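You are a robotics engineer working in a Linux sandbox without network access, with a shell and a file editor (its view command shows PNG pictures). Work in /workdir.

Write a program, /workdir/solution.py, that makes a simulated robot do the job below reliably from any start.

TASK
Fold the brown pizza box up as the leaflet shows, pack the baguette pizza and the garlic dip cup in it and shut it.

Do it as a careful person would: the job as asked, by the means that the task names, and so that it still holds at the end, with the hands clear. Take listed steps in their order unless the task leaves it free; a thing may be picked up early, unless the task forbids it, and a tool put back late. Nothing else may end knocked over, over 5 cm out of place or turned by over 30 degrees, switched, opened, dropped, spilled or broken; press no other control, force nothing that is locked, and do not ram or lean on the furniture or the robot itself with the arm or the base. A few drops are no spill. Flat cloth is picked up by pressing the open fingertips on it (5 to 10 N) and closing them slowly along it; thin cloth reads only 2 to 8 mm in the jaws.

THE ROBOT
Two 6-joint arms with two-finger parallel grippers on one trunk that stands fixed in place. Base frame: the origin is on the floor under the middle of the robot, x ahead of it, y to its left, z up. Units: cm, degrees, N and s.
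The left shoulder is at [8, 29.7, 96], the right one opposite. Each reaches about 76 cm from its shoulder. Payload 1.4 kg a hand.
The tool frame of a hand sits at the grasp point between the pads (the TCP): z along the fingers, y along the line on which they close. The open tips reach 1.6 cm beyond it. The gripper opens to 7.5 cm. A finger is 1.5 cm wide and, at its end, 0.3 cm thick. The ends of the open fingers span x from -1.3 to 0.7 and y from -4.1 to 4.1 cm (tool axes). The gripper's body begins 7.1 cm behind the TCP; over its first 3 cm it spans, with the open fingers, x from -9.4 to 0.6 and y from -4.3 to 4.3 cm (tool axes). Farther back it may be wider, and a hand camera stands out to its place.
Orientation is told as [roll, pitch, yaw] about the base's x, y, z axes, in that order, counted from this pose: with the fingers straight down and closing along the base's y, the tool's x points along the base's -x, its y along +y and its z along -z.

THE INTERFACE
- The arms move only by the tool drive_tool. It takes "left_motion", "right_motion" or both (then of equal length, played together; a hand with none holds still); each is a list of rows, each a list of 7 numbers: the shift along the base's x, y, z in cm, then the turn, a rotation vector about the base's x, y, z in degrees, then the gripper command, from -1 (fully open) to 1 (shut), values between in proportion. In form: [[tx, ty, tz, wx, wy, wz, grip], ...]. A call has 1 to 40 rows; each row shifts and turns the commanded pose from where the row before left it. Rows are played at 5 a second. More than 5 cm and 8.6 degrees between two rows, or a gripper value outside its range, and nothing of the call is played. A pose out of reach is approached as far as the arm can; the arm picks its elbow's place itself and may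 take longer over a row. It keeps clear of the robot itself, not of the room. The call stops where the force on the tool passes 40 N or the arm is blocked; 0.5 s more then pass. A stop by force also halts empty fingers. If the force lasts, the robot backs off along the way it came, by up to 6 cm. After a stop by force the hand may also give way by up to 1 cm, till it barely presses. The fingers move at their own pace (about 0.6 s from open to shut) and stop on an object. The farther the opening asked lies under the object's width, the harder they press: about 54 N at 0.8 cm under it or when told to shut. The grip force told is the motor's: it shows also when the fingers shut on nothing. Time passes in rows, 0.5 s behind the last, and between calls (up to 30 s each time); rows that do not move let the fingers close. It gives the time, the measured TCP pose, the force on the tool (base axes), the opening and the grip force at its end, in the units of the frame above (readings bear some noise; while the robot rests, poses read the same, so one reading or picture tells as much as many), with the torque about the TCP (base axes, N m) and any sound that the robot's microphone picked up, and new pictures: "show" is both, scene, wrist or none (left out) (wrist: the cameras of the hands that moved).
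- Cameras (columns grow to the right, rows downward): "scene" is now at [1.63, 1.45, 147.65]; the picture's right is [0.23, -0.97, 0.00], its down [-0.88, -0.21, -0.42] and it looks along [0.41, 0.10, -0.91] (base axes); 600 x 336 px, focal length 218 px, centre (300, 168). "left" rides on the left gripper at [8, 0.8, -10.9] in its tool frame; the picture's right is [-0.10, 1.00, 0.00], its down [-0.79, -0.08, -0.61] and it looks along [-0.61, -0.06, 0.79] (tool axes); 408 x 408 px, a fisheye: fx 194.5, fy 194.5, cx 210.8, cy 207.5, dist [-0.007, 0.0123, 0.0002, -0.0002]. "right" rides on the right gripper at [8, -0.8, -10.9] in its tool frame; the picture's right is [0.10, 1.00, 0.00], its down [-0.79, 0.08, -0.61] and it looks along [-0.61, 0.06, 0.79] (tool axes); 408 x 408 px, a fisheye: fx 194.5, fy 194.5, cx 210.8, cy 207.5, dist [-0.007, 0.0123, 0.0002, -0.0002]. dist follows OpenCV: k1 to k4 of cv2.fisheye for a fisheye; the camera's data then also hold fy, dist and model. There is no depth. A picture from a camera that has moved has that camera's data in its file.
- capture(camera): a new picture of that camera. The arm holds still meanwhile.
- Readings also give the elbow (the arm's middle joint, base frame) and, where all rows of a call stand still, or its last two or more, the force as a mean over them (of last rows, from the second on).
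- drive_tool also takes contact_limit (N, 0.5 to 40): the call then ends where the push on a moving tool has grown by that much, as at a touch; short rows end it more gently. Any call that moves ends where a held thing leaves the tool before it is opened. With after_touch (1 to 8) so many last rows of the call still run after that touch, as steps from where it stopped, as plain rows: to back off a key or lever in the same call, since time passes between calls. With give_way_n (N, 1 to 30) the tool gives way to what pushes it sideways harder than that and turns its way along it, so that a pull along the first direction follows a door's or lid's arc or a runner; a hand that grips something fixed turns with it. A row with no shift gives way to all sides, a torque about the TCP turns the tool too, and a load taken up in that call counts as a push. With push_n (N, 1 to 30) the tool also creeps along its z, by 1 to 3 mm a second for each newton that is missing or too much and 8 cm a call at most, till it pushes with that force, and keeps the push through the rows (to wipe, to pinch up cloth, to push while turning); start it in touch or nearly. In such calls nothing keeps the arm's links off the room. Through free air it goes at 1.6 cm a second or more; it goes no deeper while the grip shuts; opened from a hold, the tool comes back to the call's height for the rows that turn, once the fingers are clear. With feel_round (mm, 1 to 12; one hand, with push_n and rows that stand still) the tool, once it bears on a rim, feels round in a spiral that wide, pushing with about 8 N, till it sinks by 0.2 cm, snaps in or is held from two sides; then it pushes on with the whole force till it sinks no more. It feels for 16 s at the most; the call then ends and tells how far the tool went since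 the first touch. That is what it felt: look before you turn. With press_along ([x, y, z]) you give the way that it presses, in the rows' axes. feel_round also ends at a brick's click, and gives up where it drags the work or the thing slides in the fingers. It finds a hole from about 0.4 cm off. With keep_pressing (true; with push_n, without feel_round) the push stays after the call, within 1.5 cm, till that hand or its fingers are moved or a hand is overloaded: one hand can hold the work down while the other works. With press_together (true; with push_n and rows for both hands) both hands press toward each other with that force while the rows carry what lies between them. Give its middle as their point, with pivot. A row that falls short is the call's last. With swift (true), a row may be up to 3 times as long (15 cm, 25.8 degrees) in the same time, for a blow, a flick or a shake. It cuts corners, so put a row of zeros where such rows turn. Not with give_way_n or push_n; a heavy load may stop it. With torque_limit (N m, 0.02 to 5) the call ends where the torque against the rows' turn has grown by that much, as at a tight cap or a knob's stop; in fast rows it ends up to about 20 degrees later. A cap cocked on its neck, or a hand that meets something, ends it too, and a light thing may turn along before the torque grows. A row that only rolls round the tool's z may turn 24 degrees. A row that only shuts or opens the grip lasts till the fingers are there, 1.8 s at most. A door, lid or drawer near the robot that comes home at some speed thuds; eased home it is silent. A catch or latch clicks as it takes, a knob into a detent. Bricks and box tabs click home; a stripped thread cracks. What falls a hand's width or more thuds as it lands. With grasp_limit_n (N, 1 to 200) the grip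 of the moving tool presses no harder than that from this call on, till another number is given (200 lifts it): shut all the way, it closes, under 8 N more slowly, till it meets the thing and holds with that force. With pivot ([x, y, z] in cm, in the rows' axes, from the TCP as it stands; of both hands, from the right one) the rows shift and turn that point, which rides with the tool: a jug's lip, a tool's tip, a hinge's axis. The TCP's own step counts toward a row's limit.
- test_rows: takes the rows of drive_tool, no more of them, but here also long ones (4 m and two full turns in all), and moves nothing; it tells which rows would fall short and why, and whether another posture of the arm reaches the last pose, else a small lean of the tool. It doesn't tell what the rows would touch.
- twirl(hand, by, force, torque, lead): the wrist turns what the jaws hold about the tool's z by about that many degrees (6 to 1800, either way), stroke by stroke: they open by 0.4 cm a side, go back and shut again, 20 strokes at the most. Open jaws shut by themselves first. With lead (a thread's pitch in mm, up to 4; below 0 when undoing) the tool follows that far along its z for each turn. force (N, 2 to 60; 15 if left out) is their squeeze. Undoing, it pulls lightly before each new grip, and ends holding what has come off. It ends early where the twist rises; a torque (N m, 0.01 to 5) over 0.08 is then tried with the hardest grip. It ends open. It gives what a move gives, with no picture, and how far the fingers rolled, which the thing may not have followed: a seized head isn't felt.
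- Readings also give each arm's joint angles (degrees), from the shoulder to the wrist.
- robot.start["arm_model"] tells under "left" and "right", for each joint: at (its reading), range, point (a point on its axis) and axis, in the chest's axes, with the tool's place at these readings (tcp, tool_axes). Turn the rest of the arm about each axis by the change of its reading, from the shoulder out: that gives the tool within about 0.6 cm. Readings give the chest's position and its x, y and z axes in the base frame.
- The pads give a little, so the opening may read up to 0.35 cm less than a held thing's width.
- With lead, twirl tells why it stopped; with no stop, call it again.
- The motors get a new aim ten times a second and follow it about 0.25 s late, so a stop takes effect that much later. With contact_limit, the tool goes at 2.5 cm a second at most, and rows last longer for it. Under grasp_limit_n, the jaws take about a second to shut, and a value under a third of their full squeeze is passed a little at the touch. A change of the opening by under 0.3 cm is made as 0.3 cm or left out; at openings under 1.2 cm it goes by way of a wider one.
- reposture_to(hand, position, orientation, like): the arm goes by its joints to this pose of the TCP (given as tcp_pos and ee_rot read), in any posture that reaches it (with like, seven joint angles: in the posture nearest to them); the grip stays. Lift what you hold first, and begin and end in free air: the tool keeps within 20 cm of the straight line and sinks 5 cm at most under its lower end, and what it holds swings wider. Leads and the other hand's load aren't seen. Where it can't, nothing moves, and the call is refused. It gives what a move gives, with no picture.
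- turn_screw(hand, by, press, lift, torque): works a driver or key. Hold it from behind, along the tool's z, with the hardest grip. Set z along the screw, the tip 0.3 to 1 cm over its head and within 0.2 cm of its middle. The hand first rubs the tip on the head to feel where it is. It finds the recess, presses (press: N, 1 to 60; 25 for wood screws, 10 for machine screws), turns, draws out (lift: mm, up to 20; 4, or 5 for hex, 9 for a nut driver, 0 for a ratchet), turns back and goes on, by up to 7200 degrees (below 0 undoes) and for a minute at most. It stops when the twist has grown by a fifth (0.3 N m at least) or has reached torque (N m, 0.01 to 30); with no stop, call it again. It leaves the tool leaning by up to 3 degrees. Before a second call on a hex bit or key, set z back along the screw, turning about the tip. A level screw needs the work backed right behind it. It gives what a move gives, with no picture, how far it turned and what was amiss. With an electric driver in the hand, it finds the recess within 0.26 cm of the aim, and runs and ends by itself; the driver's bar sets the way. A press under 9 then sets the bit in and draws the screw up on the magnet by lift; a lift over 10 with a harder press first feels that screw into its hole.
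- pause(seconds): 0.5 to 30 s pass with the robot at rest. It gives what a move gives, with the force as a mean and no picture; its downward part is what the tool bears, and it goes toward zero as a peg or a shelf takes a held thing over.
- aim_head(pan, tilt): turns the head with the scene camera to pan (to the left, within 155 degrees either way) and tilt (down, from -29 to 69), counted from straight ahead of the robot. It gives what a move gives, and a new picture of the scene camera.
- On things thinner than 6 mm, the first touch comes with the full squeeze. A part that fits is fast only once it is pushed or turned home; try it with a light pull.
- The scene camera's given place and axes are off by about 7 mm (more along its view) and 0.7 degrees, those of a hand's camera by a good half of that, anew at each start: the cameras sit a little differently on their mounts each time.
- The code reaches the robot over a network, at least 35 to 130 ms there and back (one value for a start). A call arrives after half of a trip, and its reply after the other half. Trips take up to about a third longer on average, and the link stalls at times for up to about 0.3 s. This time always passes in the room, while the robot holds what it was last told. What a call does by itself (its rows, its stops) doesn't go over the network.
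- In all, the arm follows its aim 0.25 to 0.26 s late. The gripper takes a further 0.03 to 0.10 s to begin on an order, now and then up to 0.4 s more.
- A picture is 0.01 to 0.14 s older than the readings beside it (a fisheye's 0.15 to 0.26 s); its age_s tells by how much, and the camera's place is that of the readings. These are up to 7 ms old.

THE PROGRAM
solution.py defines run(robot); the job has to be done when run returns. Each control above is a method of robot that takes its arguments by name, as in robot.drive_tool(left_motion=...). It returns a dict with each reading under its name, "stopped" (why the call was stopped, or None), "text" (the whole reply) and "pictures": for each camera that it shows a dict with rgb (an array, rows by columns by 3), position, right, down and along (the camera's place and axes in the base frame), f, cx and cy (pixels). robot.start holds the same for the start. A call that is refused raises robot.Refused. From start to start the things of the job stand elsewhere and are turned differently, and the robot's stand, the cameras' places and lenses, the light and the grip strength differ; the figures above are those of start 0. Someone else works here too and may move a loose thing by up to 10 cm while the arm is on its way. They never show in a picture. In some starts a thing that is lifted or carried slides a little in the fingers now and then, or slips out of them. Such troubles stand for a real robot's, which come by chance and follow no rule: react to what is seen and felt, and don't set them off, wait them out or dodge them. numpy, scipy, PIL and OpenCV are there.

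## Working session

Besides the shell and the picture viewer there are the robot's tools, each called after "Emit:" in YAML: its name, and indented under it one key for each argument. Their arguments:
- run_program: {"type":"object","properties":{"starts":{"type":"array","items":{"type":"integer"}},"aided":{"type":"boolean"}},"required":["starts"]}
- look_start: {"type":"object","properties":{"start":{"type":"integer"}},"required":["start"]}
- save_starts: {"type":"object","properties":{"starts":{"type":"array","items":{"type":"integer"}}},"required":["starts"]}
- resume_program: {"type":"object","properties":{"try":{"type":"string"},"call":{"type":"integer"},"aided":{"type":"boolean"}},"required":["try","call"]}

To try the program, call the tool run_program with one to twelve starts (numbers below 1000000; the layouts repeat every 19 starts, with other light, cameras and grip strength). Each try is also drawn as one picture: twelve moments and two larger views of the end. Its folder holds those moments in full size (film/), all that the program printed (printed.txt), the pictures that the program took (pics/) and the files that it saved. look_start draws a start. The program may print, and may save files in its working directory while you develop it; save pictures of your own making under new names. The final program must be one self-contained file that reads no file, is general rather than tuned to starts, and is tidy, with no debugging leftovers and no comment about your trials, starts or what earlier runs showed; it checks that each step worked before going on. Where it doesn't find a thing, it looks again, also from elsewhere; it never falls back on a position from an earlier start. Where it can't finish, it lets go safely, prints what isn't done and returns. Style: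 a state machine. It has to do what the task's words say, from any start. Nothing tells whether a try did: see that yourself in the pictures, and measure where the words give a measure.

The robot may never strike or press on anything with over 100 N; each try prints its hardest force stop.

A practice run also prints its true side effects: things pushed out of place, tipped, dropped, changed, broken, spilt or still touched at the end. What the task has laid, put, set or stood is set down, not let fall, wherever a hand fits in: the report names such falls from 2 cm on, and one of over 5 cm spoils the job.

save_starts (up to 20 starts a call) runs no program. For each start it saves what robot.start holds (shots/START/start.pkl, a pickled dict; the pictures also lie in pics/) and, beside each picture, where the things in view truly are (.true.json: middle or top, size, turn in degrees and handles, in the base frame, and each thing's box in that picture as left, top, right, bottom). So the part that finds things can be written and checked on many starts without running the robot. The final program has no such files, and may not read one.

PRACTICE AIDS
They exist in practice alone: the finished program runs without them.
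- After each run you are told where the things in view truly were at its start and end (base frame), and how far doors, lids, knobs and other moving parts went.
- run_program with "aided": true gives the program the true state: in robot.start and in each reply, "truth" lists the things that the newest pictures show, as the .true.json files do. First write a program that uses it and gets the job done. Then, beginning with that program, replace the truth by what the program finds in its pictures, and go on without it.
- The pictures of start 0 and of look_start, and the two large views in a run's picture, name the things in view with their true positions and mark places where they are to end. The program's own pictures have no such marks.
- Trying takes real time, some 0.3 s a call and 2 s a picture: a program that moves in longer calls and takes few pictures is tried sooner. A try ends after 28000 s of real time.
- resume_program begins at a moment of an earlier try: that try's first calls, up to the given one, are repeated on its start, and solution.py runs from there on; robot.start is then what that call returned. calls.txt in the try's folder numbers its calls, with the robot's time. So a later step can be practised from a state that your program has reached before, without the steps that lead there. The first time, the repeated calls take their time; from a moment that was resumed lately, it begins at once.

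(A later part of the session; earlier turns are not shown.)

```bash
cd /workdir; cat src/a_head.py src/b_arm.py src/c_box.py
```

```text
"""Folds the pizza box, packs the baguette and the dip cup, and shuts the lid.

Lengths are in cm, angles in degrees, forces in N. A pose is a 4x4 matrix.
The box's frame: u across the box, v from the front wall to the lid, z up from the table.
"""
from collections import namedtuple

import cv2
import numpy as np
from scipy.ndimage import map_coordinates
from scipy.optimize import least_squares
from scipy.spatial.distance import cdist
from scipy.spatial.transform import Rotation

HANDS = ('left', 'right')
X, Y, Z = np.eye(3)


def turn(axis, degrees):
    axis = np.asarray(axis, float)
    x, y, z = axis / np.linalg.norm(axis)
    K = np.array([[0, -z, y], [z, 0, -x], [-y, x, 0]])
    return np.eye(3) + sin(degrees) * K + (1 - cos(degrees)) * K @ K


def sin(degrees):
    return np.sin(np.radians(degrees))


def cos(degrees):
    return np.cos(np.radians(degrees))


def atan(y, x):
    return np.degrees(np.arctan2(y, x))


def unit(v):
    return v / (np.linalg.norm(v, axis=-1, keepdims=True) + 1e-12)


def cross(a, b):
    return np.array([a[1] * b[2] - a[2] * b[1], a[2] * b[0] - a[0] * b[2], a[0] * b[1] - a[1] * b[0]])


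def frame(R, p):
    T = np.eye(4)
    T[:3, :3], T[:3, 3] = R, p
    return T


def inverse(T):
    return frame(T[:3, :3].T, -T[:3, :3].T @ T[:3, 3])


def place(T, points):
    return np.asarray(points, float) @ T[:3, :3].T + T[:3, 3]


def nudge(x):
    """The small move of a rotation vector x[:3] and a shift x[3:]."""
    return frame(Rotation.from_rotvec(x[:3], degrees=True).as_matrix(), x[3:6])


def step_between(A, B):
    """Shift and rotation vector, in the outer axes, that lead from pose A to pose B."""
    return np.r_[B[:3, 3] - A[:3, 3], Rotation.from_matrix(B[:3, :3] @ A[:3, :3].T).as_rotvec(degrees=True)]


# ---------------------------------------------------------------- the arms

SHOULDER = {'left': np.array([6., 30., 96.]), 'right': np.array([6., -30., 96.])}
UPPER, FORE, FORE_BEND, WRIST, HAND_LEN, HAND_OFF = 26.4, 25.22, 13.76, 7.4, 16.62, 4.41
JOINT_STIFFNESS = np.radians([80., 80, 80, 10, 10, 10])  # N m per degree
TIP, OPEN = 1.6, 7.5
FINGERS_DOWN = np.diag([-1., 1, -1])
Links = namedtuple('Links', 'tool axes points')


def joints_of(hand, T):
    """The six joint angles for a tool pose; out of reach, the arm is stretched."""
    R = T[:3, :3]
    W = T[:3, 3] - R @ [HAND_OFF, 0, HAND_LEN] - SHOULDER[hand]
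    q1 = atan(W[1], W[0])
    out, side = np.array([cos(q1), sin(q1), 0]), np.array([-sin(q1), cos(q1), 0])
    across = R[:, 2] @ side
    d = unit(R[:, 2] - across * side)
    k = cross(d, side)
    J = W - WRIST * d - 2 * out
    span = np.hypot(J @ out, J[2])
    bend = np.degrees(np.arccos(np.clip((span ** 2 - UPPER ** 2 - FORE ** 2) / (2 * UPPER * FORE), -1, 1)))
    q2 = atan(J @ out, J[2]) - atan(FORE * sin(bend), UPPER + FORE * cos(bend))
    q3 = bend + FORE_BEND
    q4 = 180 - atan(d @ out, -d[2]) - q2 - q3
    q5 = np.degrees(np.arcsin(np.clip(across, -1, 1)))
    q6 = atan(R[:, 1] @ k, -R[:, 0] @ k)
    return np.array([q1, q2, q3, q4, q5, q6])


def leeway(q):
    """The least margin to a joint's limit or to the stretched elbow."""
    return min(q[2] - FORE_BEND - 8, 175 - q[2], 88 - abs(q[3]), 88 - abs(q[4]), 118 - abs(q[5]))


def links_of(hand, q):
    """The tool pose and the joints' axes at these joint angles."""
    out, side = np.array([cos(q[0]), sin(q[0]), 0]), np.array([-sin(q[0]), cos(q[0]), 0])
    fore, pitch = q[1] + q[2] - FORE_BEND, 180 - q[1] - q[2] - q[3]
    S = SHOULDER[hand] + 2 * out
    E = S + UPPER * (sin(q[1]) * out + cos(q[1]) * Z)
    J = E + FORE * (sin(fore) * out + cos(fore) * Z)
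    d = sin(pitch) * out - cos(pitch) * Z
    W, k = J + WRIST * d, cross(d, side)
    z = cos(q[4]) * d + sin(q[4]) * side
    x = -cos(q[5]) * k + sin(q[5]) * cross(k, z)
    tool = frame(np.array([x, cross(z, x), z]).T, W + HAND_OFF * x + HAND_LEN * z)
    return Links(tool, np.array([Z, side, side, side, k, z]), np.array([SHOULDER[hand], S, E, J, W, W]))


def torques(links, force, at):
    return (np.cross(at - links.points, force) * links.axes).sum(1) / 100


def weight_torques(links):
    _, S, E, J, W, _ = links.points
    total = np.zeros(6)
    for weight, at, carried_by in ((10, place(links.tool, [-3.5, 0, -12]), 6), (4, W, 4),
                                   (10, (E + 2 * J) / 3, 3), (15, (S + 2 * E) / 3, 2)):
        total[:carried_by] += torques(links, -weight * Z, at)[:carried_by]
    return total


class Arm:
    """Relates where the tool is read to where it truly is.

    The errors are six joint offsets, the mount's tilt (2) and shift (3), the give of the
    elbow and of the wrist under load, and the turn (3) and shift (3) of the camera on its mount.
    """
    USUAL = np.r_[np.zeros(11), .2, .45, np.zeros(6)]
    SPREAD = np.r_[1, 1.5, 1.5, 3, 1.5, 2, 1, 1, 1.2, .6, .4, .15, .25, .35, .35, .35, .25, .25, .35]

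    def __init__(self, hand):
        self.hand = hand
        self.errors = self.USUAL.copy()

    def _mount(self, errors):
        S = SHOULDER[self.hand]
        return frame(np.eye(3), S) @ nudge(np.r_[errors[6:8], 0, errors[8:11]]) @ frame(np.eye(3), -S)

    @staticmethod
    def _give(errors):
        return np.array([0, 0, errors[11], errors[12], errors[12], errors[12]])

    def true_pose(self, read, load=0., errors=None):
        errors = self.errors if errors is None else errors
        q = joints_of(self.hand, read)
        links = links_of(self.hand, q)
        bent = links_of(self.hand, q + errors[:6] + self._give(errors) * (weight_torques(links) + load)).tool
        return self._mount(errors) @ bent @ inverse(links.tool) @ read

    def command(self, T, force=None, at=None):
        """Joint angles to ask for so that the tool is truly at T and exerts `force` at the point `at`."""
        back = inverse(self._mount(self.errors))
        q = joints_of(self.hand, back @ T)
        links, give = links_of(self.hand, q), self._give(self.errors)
        q = q - self.errors[:6] - give * weight_torques(links)
        if force is not None:
            q = q + torques(links, force, place(back, at)) * (1 / JOINT_STIFFNESS + give)
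        return q


def hand_balls(width):
    """Spheres (x, y, z, radius) in the tool's frame that cover the gripper and its camera."""
    balls = [(x, y, -7.8, 1.3) for x in (-8.2, -5.7, -3.1, -.5) for y in (-3.2, -1.1, 1.1, 3.2)]
    balls += [(-4.4, 0, z, 3.2) for z in (-10.5, -13, -15.5)]
    balls += [(x, 0, -12, .9) for x in (0, 1.5, 3, 4.5, 6)] + [(8.6, 0, -11.8, 2.2)]
    finger = ((-.7, 1.1, -5.8, 1.4), (-3, 1.1, -5.8, 1.4), (-5.3, 1.1, -5.8, 1.4), (-7.8, 1.1, -6.2, 1.5),
              (-.4, .8, -3.4, 1), (-2.2, .8, -3.4, 1), (-4, .7, -3.6, .9), (-.2, .5, -1.6, .7),
              (-1.4, .5, -1.6, .7), (-2.5, .5, -1.9, .6), (0, .3, -.2, .5), (-1.2, .3, -.2, .5))
    balls += [(x, s * (width / 2 + y), z, r) for s in (-1, 1) for x, y, z, r in finger]
    return np.array(balls)


def arm_balls(hand, q, width):
    """Spheres over the hand and wrist, and spheres over the upper arm and forearm."""
    links = links_of(hand, q)
    _, S, E, J, W, _ = links.points
    side, k = links.axes[1], links.axes[4]
    balls = hand_balls(width)
    wrist = [[*(J + 1.5 * side), 4], [*(J - 1.5 * side), 4], [*(W + 3.5 * k), 3.8], [*(W + 8 * k), 4.2], [*W, 3.6]]
    knee = E + 6 * (sin(q[1] + q[2] - 90) * cross(side, Z) + cos(q[1] + q[2] - 90) * Z)
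    t = np.linspace(0, 1, 6)[:, None]
    return (np.vstack([np.c_[place(links.tool, balls[:, :3]), balls[:, 3]], wrist]),
            np.vstack([np.c_[S + t * (E - S), 4.5 + 1.5 * t], np.c_[knee + t * (J - knee), 5.2 - 1.4 * t]]))


def trunk_gap(balls):
    """Clearance from the robot's own platform and mast."""
    platform = np.hypot(np.maximum(balls[:, 0] - 16.5, 0), np.maximum(balls[:, 2] - 89, 0))
    mast = np.hypot(balls[:, 0], balls[:, 1]) - 13
    return (np.minimum(platform, mast) - balls[:, 3]).min()


def gap(A, B):
    return (cdist(A[:, :3], B[:, :3]) - A[:, None, 3] - B[None, :, 3]).min(initial=99.)


Goal = namedtuple('Goal', 'pose width force at', defaults=(None, None, None))


class Body:
    """Drives the two arms to true poses and keeps the newest readings."""

    def __init__(self, robot):
        self.robot, self.reading = robot, robot.start
        self.arms = {hand: Arm(hand) for hand in HANDS}
        self.aim = {hand: self.read_pose(hand) for hand in HANDS}
        self.opening = {hand: min(self.width(hand), OPEN) for hand in HANDS}

    def read_pose(self, hand):
        R = Rotation.from_euler('xyz', self.reading[hand + '_ee_rot'], degrees=True).as_matrix()
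        return frame(R @ FINGERS_DOWN, self.reading[hand + '_tcp_pos'])

    def pose(self, hand):
        read = self.read_pose(hand)
        load = (joints_of(hand, read) - joints_of(hand, self.aim[hand])) * JOINT_STIFFNESS
        return self.arms[hand].true_pose(read, load)

    def joints(self, hand):
        return joints_of(hand, self.pose(hand))

    def balls(self, hand):
        return np.vstack(arm_balls(hand, self.joints(hand), self.width(hand)))

    def width(self, hand):
        return self.reading[hand + '_gripper_width']

    def squeeze(self, hand):
        return self.reading[hand + '_grasp_force']

    def force(self, hand):
        return np.array(self.reading[hand + '_force'])

    def _row(self, hand, step):
        return [*map(float, step), float(np.clip(1 - 2 * self.opening[hand] / OPEN, -1, 1))]

    def _rows(self, hand, goals, speed, spin):
        rows = []
        for goal in goals:
            target = self.aim[hand]
            if goal.pose is not None:
                target = links_of(hand, self.arms[hand].command(goal.pose, goal.force, goal.at)).tool
            step = step_between(self.aim[hand], target)
            n = int(max(np.linalg.norm(step[:3]) / speed, np.linalg.norm(step[3:]) / spin)) + 1
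            self.aim[hand] = target
            if goal.width is not None:
                self.opening[hand] = goal.width
            rows += [self._row(hand, step / n)] * n
        return rows

    def play(self, rows, wait=0, look=False, **options):
        """Plays rows for one or both hands; tells whether all were played."""
        n = max(map(len, rows.values())) + wait
        rows = {hand: r + [self._row(hand, np.zeros(6))] * (n - len(r)) for hand, r in rows.items()}
        for first in range(0, n, 40):
            motions = {hand + '_motion': r[first:first + 40] for hand, r in rows.items()}
            if look and first + 40 >= n:
                options['show'] = 'wrist'
            self.reading = self.robot.drive_tool(**motions, **options)
            short = [h for h in rows if self.reading['stopped'] or h + ' hand out of reach' in self.reading['text']]
            for hand in short:
                self.aim[hand] = self.read_pose(hand)
            if short:
                return False
        return True

    def strayed(self, hand):
        """In free air: tells whether the tool rests off its aim, and then counts on from where it is."""
        off = step_between(self.aim[hand], self.read_pose(hand))
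        if np.linalg.norm(off[:3]) < .7 and np.linalg.norm(off[3:]) < 2.2:
            return False
        self.aim[hand] = self.read_pose(hand)
        return True

    def move(self, hand, *goals, speed=2., spin=7., **options):
        return self.play({hand: self._rows(hand, goals, speed, spin)}, **options)


# ---------------------------------------------------------------- the box and the bench

CARD = .3
Panel = namedtuple('Panel', 'parent crease axis outline')


def _mirrored(points):
    return [(-u, v) for u, v in points[::-1]]


def _whole(half):
    return half + _mirrored(half)


def _cut_pattern():
    """Each panel with its parent, a point on its crease, the axis of its fold and its outline in the flat blank."""
    panels = {
        'base': Panel(None, None, None, _whole([(9.05, -9.55), (9.05, 9.55)])),
        'front': Panel('base', (0, -9.55), (-1, 0), _whole([(9.05, -13.87), (9.05, -9.55)])),
        'top': Panel('front', (0, -13.87), (-1, 0), _whole([(8.7, -14.55), (8.7, -13.87)])),
        'inner': Panel('top', (0, -14.55), (-1, 0), _whole(
            [(3.3, -18.53), (3.6, -18.83), (6.4, -18.83), (6.7, -18.53), (8.4, -18.53), (8.7, -14.55)])),
        'back': Panel('base', (0, 9.55), (1, 0), _whole([(9.05, 9.55), (9.05, 13.87)])),
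        'lid': Panel('back', (0, 13.87), (1, 0), _whole([(8.58, 13.87), (8.58, 32.)])),
        'flap': Panel('lid', (0, 32.), (1, 0), _whole([(7.95, 32.), (6.85, 35.35)]))}
    for s, tag in ((1, '+'), (-1, '-')):
        put = list if s > 0 else _mirrored
        panels['side' + tag] = Panel('base', (9.05 * s, 0), (0, -s), put(
            [(9.05, -9.22), (13.35, -9.22), (13.35, 9.22), (9.05, 9.22)]))
        panels['fear' + tag] = Panel('side' + tag, (0, -9.22), (-1, 0), put(
            [(9.33, -14.67), (12.1, -14.67), (13.08, -12.7), (13.08, -9.22), (9.33, -9.22)]))
        panels['bear' + tag] = Panel('side' + tag, (0, 9.22), (1, 0), put(
            [(9.33, 9.22), (13.08, 9.22), (13.08, 12.2), (12.1, 14.09), (9.33, 14.09)]))
        panels['wing' + tag] = Panel('lid', (8.58 * s, 0), (0, -s), put(
            [(8.58, 14.4), (9.8, 15.05), (10.8, 16.2), (11.93, 18.25), (11.93, 29.85), (8.58, 31.2)]))
    return panels


PANELS = _cut_pattern()


def panel_frames(angles):
    """For each panel the move from the flat blank to its folded place, in the box's frame."""
    frames = {'base': np.eye(4)}
    for name, panel in PANELS.items():
        if panel.parent:
            R, at = turn([*panel.axis, 0], angles[name]), np.array([*panel.crease, CARD / 2])
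            frames[name] = frames[panel.parent] @ frame(R, at - R @ at)
    return frames


def _scatter(outline, pitch=1.2):
    """Points over a panel's mid-plane and along its rim."""
    rim = np.array(outline, np.float32)
    points = [a + (b - a) * t for a, b in zip(rim, np.roll(rim, -1, 0))
              for t in np.arange(0, 1, pitch / max(np.linalg.norm(b - a), pitch))]
    (u0, v0), (u1, v1) = rim.min(0), rim.max(0)
    points += [(u, v) for u in np.arange(u0, u1, pitch) for v in np.arange(v0, v1, pitch)
               if cv2.pointPolygonTest(rim, (float(u), float(v)), True) > .4]
    return np.c_[points, np.full(len(points), CARD / 2)]


SCATTER = {name: _scatter(panel.outline) for name, panel in PANELS.items()}


class Scene:
    """What is known of the bench and the things on it."""

    def __init__(self):
        self.table = 74.
        self.box = None
        self.angles = {name: 0. for name in PANELS if name != 'base'}
        self.clutter = np.zeros((0, 4))

    def box_balls(self, without=()):
        """Spheres over the parts of the box that stand off the table."""
        frames = panel_frames(self.angles)
        points = np.vstack([place(frames[name], SCATTER[name]) for name in PANELS if name not in without])
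        points = points[points[:, 2] > .7]
        return np.c_[place(self.box, points), np.full(len(points), CARD / 2)]

    def obstacles(self, without=()):
        return np.vstack([self.box_balls(without), self.clutter])
```

```bash
cd /workdir; cat src/f_moves.py src/g_fold.py
```

```text
# ---------------------------------------------------------------- moving about

NOTHING = np.zeros((0, 4))


class Setback(Exception):
    """A step did not go as planned; the state machine looks again and retries."""


def other(hand):
    return HANDS[hand == 'left']


def grip_axes(closing, lean=0., roll=0., flip=1):
    """Tool axes with the fingers down and closing along the level direction `closing`.

    The hand then rolls about that direction and leans towards it; `flip` picks the camera's side.
    """
    along = unit(np.asarray(closing, float))
    aside = cross(Z, along)
    return turn(aside, lean) @ turn(along, roll) @ np.array([flip * aside, flip * along, -Z]).T


class Mover:
    """Judges poses and takes a hand through free air."""
    PARKED = {'left': np.array([50., -10, 100, 70, 0, 0]), 'right': np.array([-50., -10, 100, 70, 0, 0])}

    def __init__(self, body, scene):
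        self.body, self.scene = body, scene

    def clearance(self, hand, q, width, obstacles):
        """Free space round the arm; the fingers may come down to the table."""
        hand_part, arm_part = arm_balls(hand, q, width)
        balls = np.vstack([hand_part, arm_part])
        bulky = balls[balls[:, 3] > 1]
        return min(gap(balls, obstacles), trunk_gap(hand_part) + 1, (bulky[:, 2] - bulky[:, 3]).min() - self.scene.table)

    def ease(self, hand, goals, obstacles, enough=-np.inf, snug=NOTHING):
        """How well the arm can do these goals: above 0 it can, and 1 is with room to spare.

        The fingers may come close to what is `snug`.
        """
        arm, worst, width = self.body.arms[hand], 1., OPEN
        for goal in goals:
            width = width if goal.width is None else goal.width
            free, loaded = arm.command(goal.pose), arm.command(goal.pose, goal.force, goal.at)
            worst = min(worst, (leeway(free) - 1) / 20, (leeway(loaded) - 1) / 20, (23 - abs(loaded - free).max()) / 6)
            if worst > enough:
                q = joints_of(hand, goal.pose)
                worst = min(worst, (self.clearance(hand, q, width, obstacles) - .3) / 2,
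                            4 * gap(arm_balls(hand, q, width)[0], snug))
            if worst <= enough:
                break
        return worst

    def choose(self, options, obstacles, snug=NOTHING):
        """The best of the options (hand, goals, cost, tag), with its ease; None where none can be done."""
        best, best_score = None, -np.inf
        for option in sorted(options, key=lambda o: o[2]):
            hand, goals, cost, _ = option
            if 1 - cost <= best_score:
                break
            ease = self.ease(hand, goals, obstacles, max(best_score + cost, 0), snug)
            if ease > 0 and ease - cost > best_score:
                best, best_score = option, ease - cost
        return best

    def _route(self, hand, start, end, width, obstacles):
        """Joint angles from start to end, over the lowest arch that is clear."""
        ends = min(self.clearance(hand, q, width, obstacles) for q in (start, end))
        for rise in (0, 3, 6, 10, 15, 20):
            corners = [start]
            for q in (start, end) if rise else ():
                lifted = frame(np.eye(3), rise * Z) @ links_of(hand, q).tool
                high = joints_of(hand, lifted)
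                high[2], high[3] = max(high[2], FORE_BEND + 12), np.clip(high[3], -85, 85)
                corners.append(high)
            corners.append(end)
            route = [a + (b - a) * t for a, b in zip(corners, corners[1:])
                     for t in np.linspace(0, 1, int((abs(b - a) / [3, 3, 4, 6, 6, 8]).max()) + 2)[1:]]
            lowest = min(links_of(hand, q).tool[2, 3] for q in (start, end))
            if all(self.clearance(hand, q, width, obstacles) >= min(ends - .3, 2)
                   and links_of(hand, q).tool[2, 3] >= min(lowest - .3, self.scene.table + 6) for q in route):
                return route
        return None

    def travel(self, hand, pose, width=None, look=False, may_shoo=True):
        """Takes the hand through free air to a pose, moving the other arm aside if it is in the way."""
        body, end = self.body, joints_of(hand, pose)
        for _ in range(4):
            obstacles = np.vstack([self.scene.obstacles(), body.balls(other(hand))])
            span = max(body.width(hand), width or 0)
            route = None
            if gap(np.vstack(arm_balls(hand, end, span)), body.balls(other(hand))) > 1:
                route = self._route(hand, body.joints(hand), end, span, obstacles)
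            if route is None and may_shoo:
                self.park(other(hand))
                may_shoo = False
                continue
            if route is None:
                raise Setback('no free way for the %s hand' % hand)
            goals = [Goal(links_of(hand, q).tool, width) for q in route]
            if body.move(hand, *goals, speed=4.5, spin=8.4, wait=2, look=look) and not body.strayed(hand):
                return
        raise Setback('the %s hand does not get to its place' % hand)

    def park(self, hand):
        self.travel(hand, links_of(hand, self.PARKED[hand]).tool, may_shoo=False)


# ---------------------------------------------------------------- creasing a flap that lies on the table

Flap = namedtuple('Flap', 'middle outward length spread panels')
FLAPS = {'inner': Flap((0, -14.2), (0, -1), 4.33, 1.9, ('top', 'inner')),
         'flap': Flap((0, 32.), (0, 1), 3.35, 3, ('flap',))}
for _s, _tag in ((1, '+'), (-1, '-')):
    FLAPS['side' + _tag] = Flap((9.05 * _s, 0), (_s, 0), 4.3, 3.5, ('side' + _tag,))
    FLAPS['wing' + _tag] = Flap((8.58 * _s, 23.5), (_s, 0), 3.35, 3, ('wing' + _tag,))


class Stroke:
    """One bend of a flap by one hand.

    The inner fingertip pins the card to the table behind the crease. The outer finger takes the
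    flap's edge, and the hand leans inwards about the inner tip while the jaws close. A flat flap
    is lifted by friction alone, so it takes a few strokes, each from the bend that the last one left.
    """

    def __init__(self, box, flap, bend, goal, along, roll, flip, effort=1., most_lean=28.):
        self.length, self.bend, self.roll, self.flip, self.most_lean = flap.length, bend, roll, flip, most_lean
        self.effort = effort
        self.out = box[:3, :3] @ [*flap.outward, 0]
        self.crease = place(box, [*flap.middle, CARD]) + along * cross(Z, self.out)
        self.flat = bend < 11
        stiff = bend < 4.5 and len(flap.panels) == 1
        self.inset = 1. if stiff else min(6.9 - self.length * cos(bend), self.length * (.8 if bend < 44 else 1.3))
        self.inset = min(self.inset, 2.3) if self.flat else self.inset
        self.lean, self.skew = (-atan(CARD, self.length + self.inset) if self.flat else 0.), 0.
        self.end = min(goal, 30. if stiff else 60. if bend < 18 else 110. if bend < 44 else
                       132. if self.inset < self.length + .5 else 180.)
        self.squeeze = 15. if stiff else 12.
        self.tip = self.crease - self.inset * self.out
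        self.last = self.lean, self.start_width()

    def goal(self, lean, width, lift=0., down=0., inward=0., share=0., opening=None):
        """The hand with its inner tip `lift` over its place; the press acts at `share` of the way to the outer tip."""
        R = grip_axes(self.out, -lean - self.skew, self.roll, self.flip)
        across, at = self.flip * R[:, 1], self.tip + lift * Z
        return Goal(frame(R, at + across * width / 2 - TIP * R[:, 2]), width if opening is None else opening,
                    -self.effort * (down * Z + inward * self.out), at + share * width * across)

    def anchor(self, pose, width):
        """Counts on from where the inner tip has come down; two tips down also tell the hand's true lean."""
        self.tip = place(pose, [0, -self.flip * width / 2, TIP])
        self.inset = (self.crease - self.tip) @ self.out
        if self.flat:
            self.skew = np.clip(atan(self.flip * pose[2, 1], 1) + atan(CARD, width), -3, 3)

    def width_at(self, bend, lean):
        if bend - lean < 90:
            return self.length * cos(bend - lean) + self.inset * cos(lean) + CARD / 2 * sin(bend - lean)
        return (self.inset * sin(bend) + CARD) / sin(bend - lean)

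    def lean_at(self, bend):
        """The lean at which the flap's edge stays on the same spot of the outer pad."""
        leans = np.linspace(-5, 60, 131)
        overlap = self.length * sin(bend - leans) - self.inset * sin(leans)
        first = self.length * sin(self.bend - self.lean) - self.inset * sin(self.lean)
        return np.interp(-first, -overlap, leans)

    def start_width(self):
        return min(OPEN, self.width_at(self.bend, self.lean) + .9)

    def hover(self):
        return self.goal(self.lean, self.start_width(), lift=self.length * sin(self.bend) + 1.5)

    def landing(self):
        width = self.start_width()
        return [self.goal(self.lean, width, lift=1), self.goal(self.lean, width),
                self.goal(self.lean, width, down=18, share=.5 if self.flat else 0)]

    def taking(self):
        width = self.width_at(self.bend, self.lean)
        return [self.goal(self.lean, self.start_width(), down=23, inward=4, share=.25 * self.flat),
                self.goal(self.lean, width, down=23, inward=4, share=.25 * self.flat, opening=width - 1.2 * (self.bend < 35))]

    def bending(self):
        goals = []
        for bend in np.r_[[self.bend] * 3 * (self.bend < 18), np.linspace(self.bend, self.end, 9)[1:]]:
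            lean = self.lean_at(bend) if self.bend < 44 else self.most_lean * min(1, (bend - self.bend) / 40)
            if lean > self.most_lean + 2 and self.bend < 18:
                break
            lean = min(lean, self.most_lean)
            width, over = self.width_at(bend, lean), np.clip((bend - 115) / 35, 0, 1)
            goals.append(self.goal(lean, width, down=26 - 3 * over, inward=(5.5 if self.flat else 4.5) * (1 - .5 * over),
                                   share=-.15 + .85 * over, opening=max(width - (1.3 if self.bend < 18 else .6), 0)))
        self.last = lean, width
        return goals

    def leaving(self):
        """The tip keeps the card pinned until the flap has sprung back."""
        lean, width = self.last
        wide = min(OPEN, width + 4.5)
        opening = [self.goal(lean * (1 - .6 * t), width + (wide - width) * t, down=20) for t in (.25, .5, .75, 1, 1)]
        return opening + [self.goal(.4 * lean, wide), self.goal(.2 * lean, wide, lift=self.length + 1.5)]
```

```bash
cd /workdir; cat src/h_ears.py src/i_front.py src/j_lid.py; cat x3.py r.py devkit.py mk.sh L
```

```text
# ---------------------------------------------------------------- pushing with shut fingers while the other hand holds

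FINGER_HULL = np.array([(x, s * (.3 + .28 * up), TIP - up) for up in np.arange(0, 4.5, .25)
                        for x in np.linspace(.6, -.6 - .9 * up, 4) for s in (-1, 1)])


def tip_goal(R, tip, force=None, width=0.):
    return Goal(frame(R, tip - TIP * R[:, 2]), width, force, tip)


def free_axes(towards, leans):
    """Tool axes for shut fingers, leaning towards each of some level directions, with a cost for the lean."""
    for direction in towards:
        for lean in leans:
            for yaw in range(0, 360, 30):
                yield turn(cross(Z, direction), lean) @ grip_axes(turn(Z, yaw) @ Y), lean / 100


def blend(R0, R1, t):
    return Rotation.from_rotvec(np.clip(t, 0, 1) * Rotation.from_matrix(R1 @ R0.T).as_rotvec()).as_matrix() @ R0


class EarSweep:
    """Shut fingertips take an ear round its crease, turning from the axes R0 to R1 on the way.

    At first they must push low and far out, or the soft side tips inwards and the ear digs into the card.
    """

    def __init__(self, scene, ear, end, R0, R1):
        s, e = (1 if ear[-1] == '+' else -1), (1 if ear[0] == 'b' else -1)
        side = scene.box @ panel_frames(scene.angles)['side' + ear[-1]]
        self.root = place(side, [10.2 * s, 9.22 * e, CARD / 2])
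        self.along, self.inward, self.up = e * side[:3, 1], side[:3, 2], s * side[:3, 0]
        self.length = 4.87 if e > 0 else 5.45
        self.first, self.end, self.R0, self.R1 = scene.angles[ear], end, R0, R1

    def touch(self, bend):
        """Axes, fingertip and push at this bend, and the height of the touch over its distance from the crease."""
        R = blend(self.R0, self.R1, (bend - 85) / 50)
        ray, normal = cos(bend) * self.along + sin(bend) * self.inward, cos(bend) * self.inward - sin(bend) * self.along
        radius = self.length - np.interp(bend, [80, 140], [1.3, 1.8])
        points = (FINGER_HULL - [0, 0, TIP]) @ R.T @ np.array([ray, self.up, normal]).T + [radius, 0, 0]
        points = points[(points[:, 1] < 2.9) & (points[:, 0] < self.length)]
        out, height, stand_off = points[np.argmax(points[:, 2] - .03 * points[:, 1])]
        return R, self.root + radius * ray - (stand_off + CARD / 2) * normal, normal, (height + 1) / max(out, .5)

    def tipping(self):
        return np.mean([self.touch(bend)[3] for bend in (10, 35, 60, 85)])

    def goal(self, bend, clear=0., lift=0., push=0.):
        R, tip, normal, _ = self.touch(bend)
        return tip_goal(R, tip - clear * normal + lift * Z, push * normal)

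    def starting(self):
        return [self.goal(self.first, 1.2, 4.5), self.goal(self.first, 1.2)] + [
            self.goal(bend, push=2) for bend in np.linspace(self.first, 85, 7)[1:]]

    def ending(self):
        return [self.goal(bend, push=2) for bend in np.linspace(85, self.end, 5)[1:]]

    def leaving(self):
        return [self.goal(self.end - 30), self.goal(self.end - 65, .5), self.goal(self.end - 65, .5, 5)]

# ---------------------------------------------------------------- the front wall

class Roll:
    """One hand raises the front wall and rolls the inner wall over it.

    Shut fingers slip under the inner wall's lifted edge and sweep it up. The jaws then open, so
    that one finger backs the front wall while the other turns the inner wall down and presses it home.
    """

    def __init__(self, box, roll, flip):
        self.box, self.roll, self.flip = box, roll, flip

    def goal(self, tip, lean, width=0., force=(0, 0), opening=None):
        """The inner fingertip at (v, z) = `tip`, the hand leaning outwards."""
        R = grip_axes(self.box[:3, 1], -lean, self.roll, self.flip)
        at = place(self.box, [0, *tip])
        return Goal(frame(R, at - self.flip * R[:, 1] * width / 2 - TIP * R[:, 2]), width if opening is None else opening,
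                    self.box[:3, :3] @ [0, *force], at)

    def inner_tip(self, pose, width):
        return place(inverse(self.box) @ pose, [0, self.flip * width / 2, TIP])[1:]

    @staticmethod
    def on_inner_wall(front, over, off, radius=2.2):
        """A point `off` outside the inner wall, and the way to push there."""
        top = min(.78 * over, 90)
        point = np.array([-9.55, CARD / 2])
        for length, bend in ((4.32, front), (.68, front + top), (radius, front + over)):
            point = point + length * np.array([-cos(bend), sin(bend)])
        push = np.array([sin(front + over), cos(front + over)])
        return point - off * push, push

    def turned(self, tip):
        """How far the inner wall is turned over if the fingertip rests on it."""
        overs = np.arange(10., 185, 2)
        behind = [(tip - point) @ push for point, push in (self.on_inner_wall(91, over, .25) for over in overs)]
        return overs[np.argmin(np.abs(behind))]

    def landing(self):
        return [self.goal((-20.2, height), 45) for height in (7, 1.3)] + [self.goal((-19.8, .3), 45), self.goal((-17.7, .3), 45, force=(2, 0))]

    def raising(self, first=5):
        goals = []
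        for front in np.linspace(first, 90, 9):
            tip, push = self.on_inner_wall(front, 38, .3 + max(0, 45 - front) / 40, np.interp(front, [5, 50], [2.8, 2.6]))
            goals.append(self.goal(tip, 45, np.interp(front, [25, 70], [0, 4.8]), 4 * push))
        return goals

    def turning(self, over, force):
        lean = np.interp(over, [45, 90, 135, 160], [44, 26, 6, 0])
        tip, push = self.on_inner_wall(91, over, .25, 2.9)
        width = max((tip[0] + 9.85) / cos(lean), np.interp(over, [45, 100, 135], [4.8, 4.8, 0]))
        held = np.clip((over - 90) / 30, 0, 1)
        return self.goal(tip, lean, width, (force * push[0] * (1 - held) + 2 * held, force * push[1]), width - .6 * (over > 125))


# ---------------------------------------------------------------- the lid

def lid_point(opened, along, off):
    """A point of the lid as (v, z), with the back wall and lid bent by `opened` in all; `off` counts inwards."""
    back = min(opened - np.clip(opened / 5, 0, 14), 90)
    hinge = np.array([9.55 + 4.32 * cos(back), CARD / 2 + 4.32 * sin(back)])
    return hinge + along * np.array([cos(opened), sin(opened)]) + off * np.array([-sin(opened), cos(opened)])


class LidLift:
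    """Takes the flat lid by its flap and bends it up far enough to get behind it."""

    def __init__(self, scene, top, roll, flip):
        self.box, self.flap, self.top, self.roll, self.flip = scene.box, scene.angles['flap'], top, roll, flip
        self.rest = .45 * (top - 25)

    def goal(self, opened, width, back_off=0.):
        R = grip_axes(self.box[:3, 1], 90 - self.flap - opened * .85, self.roll, self.flip)
        tip = place(self.box, [0, *lid_point(opened, 18.13 + cos(self.flap), sin(self.flap))])
        return Goal(frame(R, tip - (TIP + back_off) * R[:, 2]), width)

    def hover(self):
        return self.goal(0, 4., 4)

    def lifting(self):
        return [self.goal(opened, 0.) for opened in np.linspace(0, self.top, 10)[1:]]

    def lowering(self):
        return [self.goal(opened, 0.) for opened in np.linspace(self.top, self.rest, 7)[1:]]

    def leaving(self):
        return [self.goal(self.rest, 4.)] * 3 + [self.goal(self.rest, 4., 4)]


class LidPush:
    """Shut fingers push the lid from behind."""

    def __init__(self, scene, roll, flip):
        self.box, self.roll, self.flip = scene.box, roll, flip

    def goal(self, opened, push=0., aside=0., lift=0.):
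        lean = np.interp(opened, [20, 60, 100, 150, 180], [55, 52, 42, 30, 28])
        v, z = lid_point(opened, np.interp(opened, [60, 180], [15.3, 14.]), -np.interp(opened + lean, [70, 110], [2.6, .3]))
        return tip_goal(grip_axes(self.box[:3, 1], lean, self.roll, self.flip), place(self.box, [0, v + aside, max(z, .6) + lift]),
                        push * self.box[:3, :3] @ [0, -sin(opened), cos(opened)])
import time
class Job(Dev):
    slow=0
    def own(s,h):
        return unit((SHOULDER[h]-s.scene.box[:3,3])*[1,1,0])
    def plan_hold(s,h,spots,force,avoid):
        sv=(1 if h=='left' else -1)*s.scene.box[:3,1]; opts=[]
        for k,(u,v) in enumerate(spots):
            p=place(s.scene.box,[u,v,CARD])
            for R,c in free_axes([sv,s.own(h)],(20,35)):
                opts.append((h,[tip_goal(R,p+6*Z),tip_goal(R,p,force)],c+.1*k,(R,p)))
        return s.mover.choose(opts,np.vstack([s.scene.obstacles(),avoid]))
    def hold(s,o,force):
        h,(R,p)=o[0],o[3]
        s.mover.travel(h,o[1][0].pose,0.)
        s.body.move(h,tip_goal(R,p+Z),speed=2.5); s.body.move(h,tip_goal(R,p),tip_goal(R,p,force),speed=.7,wait=1); s.tr(h,'hold')
    def release(s,o):
        h,(R,p)=o[0],o[3]; s.body.move(h,tip_goal(R,p),tip_goal(R,p+6*Z),speed=2)
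    def swept(s,h,goals):
        return np.vstack([np.vstack(arm_balls(h,joints_of(h,g.pose),g.width)) for g in goals])
    def ears(s,names,h,end):
        t=time.time(); sv=(1 if h=='left' else -1); plans={}; sc=s.scene
        for ear in names:
            su=(1 if ear[-1]=='+' else -1)*sc.box[:3,0]; vv=sv*sc.box[:3,1]
            cands=list(free_axes([vv,unit(vv+su),su,s.own(h)],(10,20,30))); opts=[]
            obs=sc.obstacles((ear,'side'+ear[-1])); snug=sc.box_balls([p for p in PANELS if p!='side'+ear[-1]])
            for R,c in cands:
                e=EarSweep(sc,ear,end,R,R); g=e.starting(); opts.append((h,[g[1],g[-1]],c+2*e.tipping()+.3*(R[:,2]@vv>-.1),R))
            o0=s.mover.choose(opts,obs,snug); R0=o0[3]; opts=[]
            for R,c in cands:
                by=np.degrees(Rotation.from_matrix(R@R0.T).magnitude())
                if by<110: e=EarSweep(sc,ear,end,R0,R); opts.append((h,e.ending()[::-2],by/200+e.touch(end)[3]/3+.3*(R[:,2]@vv>-.1),R))
            o1=s.mover.choose(opts,obs,snug); plans[ear]=(o0[1]+o1[1],R0,o1[3])
        avoid=np.vstack([s.swept(h,o[0]) for o in plans.values()])
        hold=s.plan_hold(other(h),[(0,-4*sv),(0,-7*sv)],-20*Z,avoid); print('planned',round(time.time()-t,1))
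        s.hold(hold,-20*Z)
        for ear in names:
            s.see(); e=EarSweep(sc,ear,end,*plans[ear][1:]); go=e.starting(); print(ear,f2(e.R0[:,2],1),'|',f2(e.R0[:,0],1),'->',f2(e.R1[:,2],1),'|',f2(e.R1[:,0],1),'touch',f2([e.touch(b)[3] for b in (10,35,60,85,end)],1))
            s.mover.travel(h,go[0].pose,0.,may_shoo=False)
            s.body.move(h,*go[1:],speed=1.2); s.tr(h,'mid')
            if s.slow:
                for g in e.ending(): s.body.move(h,g,speed=1.2,look=True); s.tr(h,'want '+f2(place(inverse(sc.box),g.at),1)+' q '+f2(joints_of(h,s.body.aim[h]),0)+' dq '+f2(joints_of(h,s.body.aim[h])-joints_of(h,s.body.read_pose(h)),0))
            s.body.move(h,*e.ending()[3*s.slow:],speed=1.2,wait=3); s.tr(h,'end')
            s.body.move(h,*e.leaving(),speed=2,wait=1,look=True); s.tr(h,'left')
        s.release(hold)
    def crease(s,name,want,goal,hold=3,most=8):
        flap=FLAPS[name]; b=s.body; last=None
        for n in range(most):
            s.see(); bend=sum(s.scene.angles[p] for p in flap.panels)
            if bend>=want: return
            opts=[]
            for h in HANDS:
                for flip in (1,-1):
                    for roll in (0,-15,15,-28,28):
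                        for al,eff in [(a,e) for a in (0,-flap.spread,flap.spread) for e in (1,.85,.7)]:
                            st=Stroke(s.scene.box,flap,bend,goal,al,roll,flip,eff)
                            opts.append((h,[st.hover(),st.landing()[-1],*st.bending()[::-3]],(1-eff)*(3 if bend<18 else 1.5)+abs(roll)/70+abs(al)/25+.15*((h,flip)!=last),(st,al)))
            o=s.mover.choose(opts,s.scene.obstacles(flap.panels+(('fear+','fear-','bear+','bear-') if name[0]=='s' else ())))
            if o is None: print('NO OPTION',name); return
            h,(st,al)=o[0],o[3]; last=h,st.flip
            print('STROKE',name,round(bend),h,st.flip,st.roll,al,st.effort,f'a {st.inset:.1f} end {st.end:.0f}')
            s.mover.travel(h,st.hover().pose,st.start_width())
            b.move(h,*st.landing()[:1],speed=2.5); ok=b.move(h,*st.landing()[1:],speed=.6,wait=1)
            st.anchor(b.pose(h),b.width(h))
            ok=ok and b.move(h,*st.taking(),speed=.6,wait=4,grasp_limit_n=8)
            if st.flat: s.tr(h,'take',st)
            if st.bend<30 and b.squeeze(h)>4: st.inset=b.width(h)+.1-st.length*cos(st.bend); st.tip=place(b.pose(h),[0,-st.flip*b.width(h)/2,TIP])
            if ok:
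                b.move(h,*st.bending(),speed=1.3,spin=3.5,wait=hold if st.end>140 else 3,grasp_limit_n=st.squeeze); s.tr(h,'bend',st)
            b.move(h,*st.leaving(),speed=2,wait=1,look=True)
    def front(s):
        s.see(); b=s.body; opts=[]; h='right'; up=s.scene.angles['front']
        for flip in (1,-1):
            for roll in (0,-15,15,-28,28):
                r=Roll(s.scene.box,roll,flip); opts.append((h,[r.landing()[0],r.landing()[-1],r.raising()[-1],*[r.turning(o,14) for o in (60,100,140,175)]],abs(roll)/70,r))
        o=s.mover.choose(opts,s.scene.obstacles(('front','top','inner','fear+','fear-'))); r=o[3]; print('ROLL',r.flip,r.roll)
        F=-26*Z-4*s.scene.box[:3,1]
        hold=s.plan_hold('left',[(0,4),(0,7)],F,s.swept(h,o[1])); s.hold(hold,F); s.see(); r.box=s.scene.box
        def tr(tag):
            T=inverse(s.scene.box)@b.pose(h); q=[place(T,[0,k*r.flip*b.width(h)/2,TIP])[1:] for k in (-1,1)]
            print(' ',tag,'L',f2(q[0],1),'U',f2(q[1],1),f'o {r.turned(q[1]):.0f} t {atan(T[1,2],-T[2,2]):.0f} F',f2((-b.force(h)@s.scene.box[:3,:3])[1:],0),f'w {b.width(h):.2f} g {b.squeeze(h):.0f}',s.spy.state('front top inner fear- fear+ side- side+'))
        if up<10:
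            g=r.landing(); s.mover.travel(h,g[0].pose,0.,may_shoo=False); b.move(h,g[1]); b.move(h,*g[2:],speed=.7,wait=2,look=True); tr('land'); g=r.raising()
        else:
            g=r.raising(up-15); s.mover.travel(h,r.goal((-17,9),45).pose,0.,may_shoo=False)
        b.move(h,*g,speed=1,spin=3,wait=1,look=True); tr('raise')
        over=38; stuck=0; tries=0
        while over<165 and tries<2:
            want=min(over+22,178)
            b.move(h,*[r.turning(o,min(o/6,14)+3*stuck) for o in np.linspace(over,want,3)[1:]],speed=.8,spin=3,wait=2,grasp_limit_n=20); tr(f'turn {want:.0f}')
            now=r.turned(r.inner_tip(b.pose(h),b.width(h))); stuck=stuck+1 if now<over+5 else 0; over=now
            if stuck>2:
                b.move(h,wait=1,look=True)
                b.move(h,*[r.turning(o,2) for o in (over-15,60,45)],speed=1,spin=4,wait=2); tr('back'); over=45; stuck=0; tries+=1
        s.r,s.trr,s.holding=r,tr,hold
    def trp(s,h,tag,keys='back lid wing- wing+ flap side- side+'):
        b=s.body; T=inverse(s.scene.box)@b.pose(h)
        print(' ',tag,'tip',f2(place(T,[0,0,TIP]),1),f't {atan(T[1,2],-T[2,2]):.0f} F',f2(-b.force(h)@s.scene.box[:3,:3],0),f'w {b.width(h):.2f} g {b.squeeze(h):.0f}',s.spy.state(keys))
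    def lid_up(s):
        s.see(); b=s.body; sc=s.scene; h='left'
        obs=sc.obstacles(('lid','flap','wing+','wing-','back'))
        o=s.mover.choose([(h,[l.hover(),*l.lifting()[::-3]],abs(l.roll)/100+(80-l.top)/30,l) for l in [LidLift(sc,t,r,f) for t in (80,70,60) for r in (0,-15,15,-28,28,-38,38) for f in (1,-1)]],obs); l=o[3]
        o2=s.mover.choose([(h,[p.goal(10,aside=4),p.goal(60),p.goal(105)],abs(p.roll)/70+.3*(p.flip!=l.flip),p) for p in [LidPush(sc,r,f) for r in (0,-15,15,-28,28) for f in (1,-1)]],obs); p=o2[3]
        print('LID',l.top,l.roll,l.flip,p.roll,p.flip)
        F=-15*Z; hold=s.plan_hold('right',[(0,2),(3,0),(0,-2),(3,-4)],F,s.swept(h,o[1]+o2[1])); print(f2(place(inverse(sc.box),hold[3][1])),f2(hold[3][0][:,2])); s.hold(hold,F)
        s.mover.travel(h,l.hover().pose,4.,may_shoo=False); b.move(h,l.goal(0,4.),speed=1.5,wait=1); b.move(h,l.goal(0,0.),wait=6,grasp_limit_n=20); s.trp(h,'pinched')
        b.move(h,*l.lifting(),speed=2,spin=5,wait=5); s.trp(h,'lifted')
        b.move(h,*l.lowering(),speed=2,spin=5,wait=1); s.trp(h,'lowered'); b.move(h,*l.leaving(),look=True); s.trp(h,'left')
        s.see(); t0=sc.angles['back']+sc.angles['lid']
        s.mover.travel(h,p.goal(t0,aside=5,lift=2).pose,0.,may_shoo=False); b.move(h,p.goal(t0,aside=4),p.goal(t0)); s.trp(h,'behind')
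        for a,e in ((t0,60),(60,90),(90,106)): b.move(h,*[p.goal(t,push=1.5) for t in np.linspace(a,e,5)],speed=2,spin=5,wait=2); s.trp(h,f'push {e}')
        b.move(h,*[p.goal(t) for t in np.linspace(100,40,5)],p.goal(40,aside=5),speed=3,wait=2,look=True); s.trp(h,'left')
        s.release(hold); s.see()
    def shut(s):
        s.see(); b=s.body; sc=s.scene; h='left'; t0=sc.angles['back']+sc.angles['lid']
        obs=sc.obstacles(('lid','flap','wing+','wing-','back'))
        o=s.mover.choose([(h,[p.goal(t) for t in (t0,90,130,180)],abs(p.roll)/70,p) for p in [LidPush(sc,r,f) for r in (0,-15,15,-28,28) for f in (1,-1)]],obs); p=o[3]
        pt=place(sc.box,[0,-9.25,4.65]); F=-12*Z+1*sc.box[:3,1]
        hold=s.mover.choose([('right',[tip_goal(R,pt+4*Z),tip_goal(R,pt,F)],abs(r)/70,(R,pt)) for r in (0,-15,15,-28,28) for f in (1,-1) for R in [grip_axes(sc.box[:3,1],-40,r,f)]],s.swept(h,o[1]))
        s.hold(hold,F)
        s.mover.travel(h,p.goal(t0,aside=5).pose,0.,may_shoo=False); s.trp(h,'behind')
        for a,e in ((t0,128),(128,148),(148,158)): b.move(h,*[p.goal(t,push=1.5) for t in np.linspace(a,e,2+int((e-a)/10))],speed=1.5,spin=5,wait=2); s.trp(h,f'push {e}')
        R,pt=hold[3]; V=sc.box[:3,1]; at=lambda v,z: place(sc.box,[0,v,z]); R2=turn(sc.box[:3,0],15)@R
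        b.move('right',tip_goal(R,pt+.3*Z),tip_goal(R2,at(-12,5.8)),speed=1); s.trp('right','aside'); save('j',s.spy,s)
        s.p,s.R2=p,R2
    def tuck(s,p,R2):
        b=s.body; sc=s.scene; h='left'; V=sc.box[:3,1]; at=lambda v,z: place(sc.box,[0,v,z])
        def lg(t,down,fw):
            g=p.goal(t); return g._replace(force=-down*Z-fw*V)
        b.move(h,lg(168,4,0),speed=1,wait=2); s.trp(h,'rests')
        for v,f in ((-9.8,0),(-9.2,1.5),(-8.8,3),(-8.4,4),(-8.2,5)):
            b.play({'right':b._rows('right',[tip_goal(R2,at(v,5.8),f*V)],.7,7),'left':b._rows('left',[lg(168,5,f*.7)],.7,7)},wait=2); s.trp('right','tuck'); s.trp(h,'     ','')
            if s.spy.ang['lid']>80.5: break
        b.play({'right':b._rows('right',[tip_goal(R2,at(-9.5,6)),tip_goal(R2,at(-14,8))],1,7),'left':b._rows('left',[lg(173,4,0)],.7,7)},wait=2); s.trp(h,'alone')
        b.move(h,p.goal(180,push=3),wait=2,speed=.5); s.trp(h,'shut')
        b.move(h,p.goal(180,push=12),wait=40); s.trp(h,'press')
        for l in (.5,1,2,4,8): b.move(h,p.goal(180,lift=l),wait=4,look=l==8); s.trp(h,'left')
def run(robot):
    j=Job(robot); restore('046_start14','i',j.spy,j); j.see(); b=j.body
    j.shut(); print(j.p.roll,j.p.flip,j.R2.tolist()); j.tuck(j.p,j.R2)

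# ---- dev only
import pickle, os, builtins
def print(*a): builtins.print(*a,file=open('log.txt','a'))
f2=lambda a,n=2: ' '.join(f'{x:.{n}f}' for x in np.ravel(a))
SHORT={'left side':'side-','right side':'side+','left front ear':'fear-','right front ear':'fear+','left back ear':'bear-','right back ear':'bear+','front wall':'front','wall top':'top','inner wall':'inner','back wall':'back','lid':'lid','left lid wing':'wing-','right lid wing':'wing+','lid flap':'flap'}
class Spy:
    """wraps the robot: counts calls, keeps truth, prints oddities"""
    def __init__(s,robot,n=0):
        s.r=robot; s.n=n; s.Refused=robot.Refused; s.start=robot.start; s.ang={}; s.T={}; s.take(robot.start)
    def take(s,r):
        t=r.get('truth') or []
        if isinstance(t,dict): t=t['things']
        for a in t:
            n=a['name'].replace('brown pizza box ',''); s.T[n]=a
            if n in SHORT: s.ang[SHORT[n]]=a['now']
    def box(s):
        b=s.T['brown pizza box']; return frame(turn(Z,b['yaw']),[*b['centre'][:2],74])
    def __getattr__(s,k):
        f=getattr(s.r,k)
        def g(**a):
            B=s.box(); r=f(**a); s.n+=1; s.take(r); d=step_between(B,s.box())
            if np.hypot(*d[:2])>.25 or abs(d[5])>1.2: print(f'  #{s.n} box moved',f2(d[[0,1,5]],1))
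            for l in r.get('text','').split('\n'):
                if k!='capture' and not l.startswith(('t:','left_','right_','chest','head','left joints','right joints','stops so')): print(f'  #{s.n} !',l[:140])
            return r
        return g
    def state(s,keys=None):
        b=s.T['brown pizza box']; old=getattr(s,'old',{}) if 'old' in vars(s) else {}; s.old=dict(s.ang)
        keys=keys.split() if keys else [k for k,v in s.ang.items() if abs(v-old.get(k,0))>.9]
        return f"#{s.n} "+' '.join(f'{k}={s.ang[k]:.0f}' for k in keys)+(f" z {b['centre'][2]:.1f}" if b['centre'][2]>74.25 else '')
def save(tag,spy,job):
    keep=dict(aim=job.body.aim,opening=job.body.opening,errors={h:a.errors for h,a in job.body.arms.items()},scene={k:(tuple(v) if hasattr(v,'_fields') else v) for k,v in vars(job.scene).items()})
    pickle.dump((spy.n,spy.ang,spy.T,keep),open(f'state_{tag}.pkl','wb')); print('SAVED',tag,'at call',spy.n)
def restore(run,tag,spy,job):
    spy.n,spy.ang,spy.T,keep=pickle.load(open(f'/workdir/runs/{run}/state_{tag}.pkl','rb')); spy.take(spy.start)
    job.body.aim,job.body.opening=keep['aim'],keep['opening']; vars(job.scene).update(keep['scene'])
    for h,e in keep['errors'].items(): job.body.arms[h].errors=e
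class Dev:
    def __init__(s,robot,start='025_start9'):
        s.spy=Spy(robot); s.body=Body(s.spy); s.scene=Scene(); s.mover=Mover(s.body,s.scene)
        E=pickle.load(open('/workdir/errors.pkl','rb'))
        if robot.start['t']==0 and s.spy.box()[1,3]<10: start=[k[0] for k in E if '14' in k[0]][0]
        for h in HANDS: s.body.arms[h].errors=E[start,h]
        s.see()
    def see(s): s.scene.box=s.spy.box(); s.scene.angles.update(s.spy.ang)
    def tr(s,h,tag,st=None):
        b=s.body; o=f'  {tag}'; T=b.pose(h)
        if st:
            q=[place(T,[0,k*st.flip*b.width(h)/2,TIP])-st.crease for k in (-1,1)]; o+=f' in {f2([q[0]@st.out,q[0][2]])} out {f2([q[1]@st.out,q[1][2]])} t {atan(T[:3,2]@st.out,-T[2,2]):.0f} F {f2([-b.force(h)@st.out,-b.force(h)[2]],0)}'
        else: o+=f' tip {f2(place(inverse(s.scene.box)@T,[0,0,TIP]),1)} F {f2(-b.force(h)@s.scene.box[:3,:3],0)}'
        print(o,f'w {b.width(h):.2f} g {b.squeeze(h):.0f}',s.spy.state())
#!/bin/sh
cat src/*.py devkit.py "$@" > solution.py && python3 -c "import solution"
#!/bin/sh
date; for f in $(ls -d runs/$(ls runs | tail -1 | cut -c1-3)_*); do echo "== $f"; cut -c1-${W:-150} $f/log.txt | tail -${1:-70}; done
```

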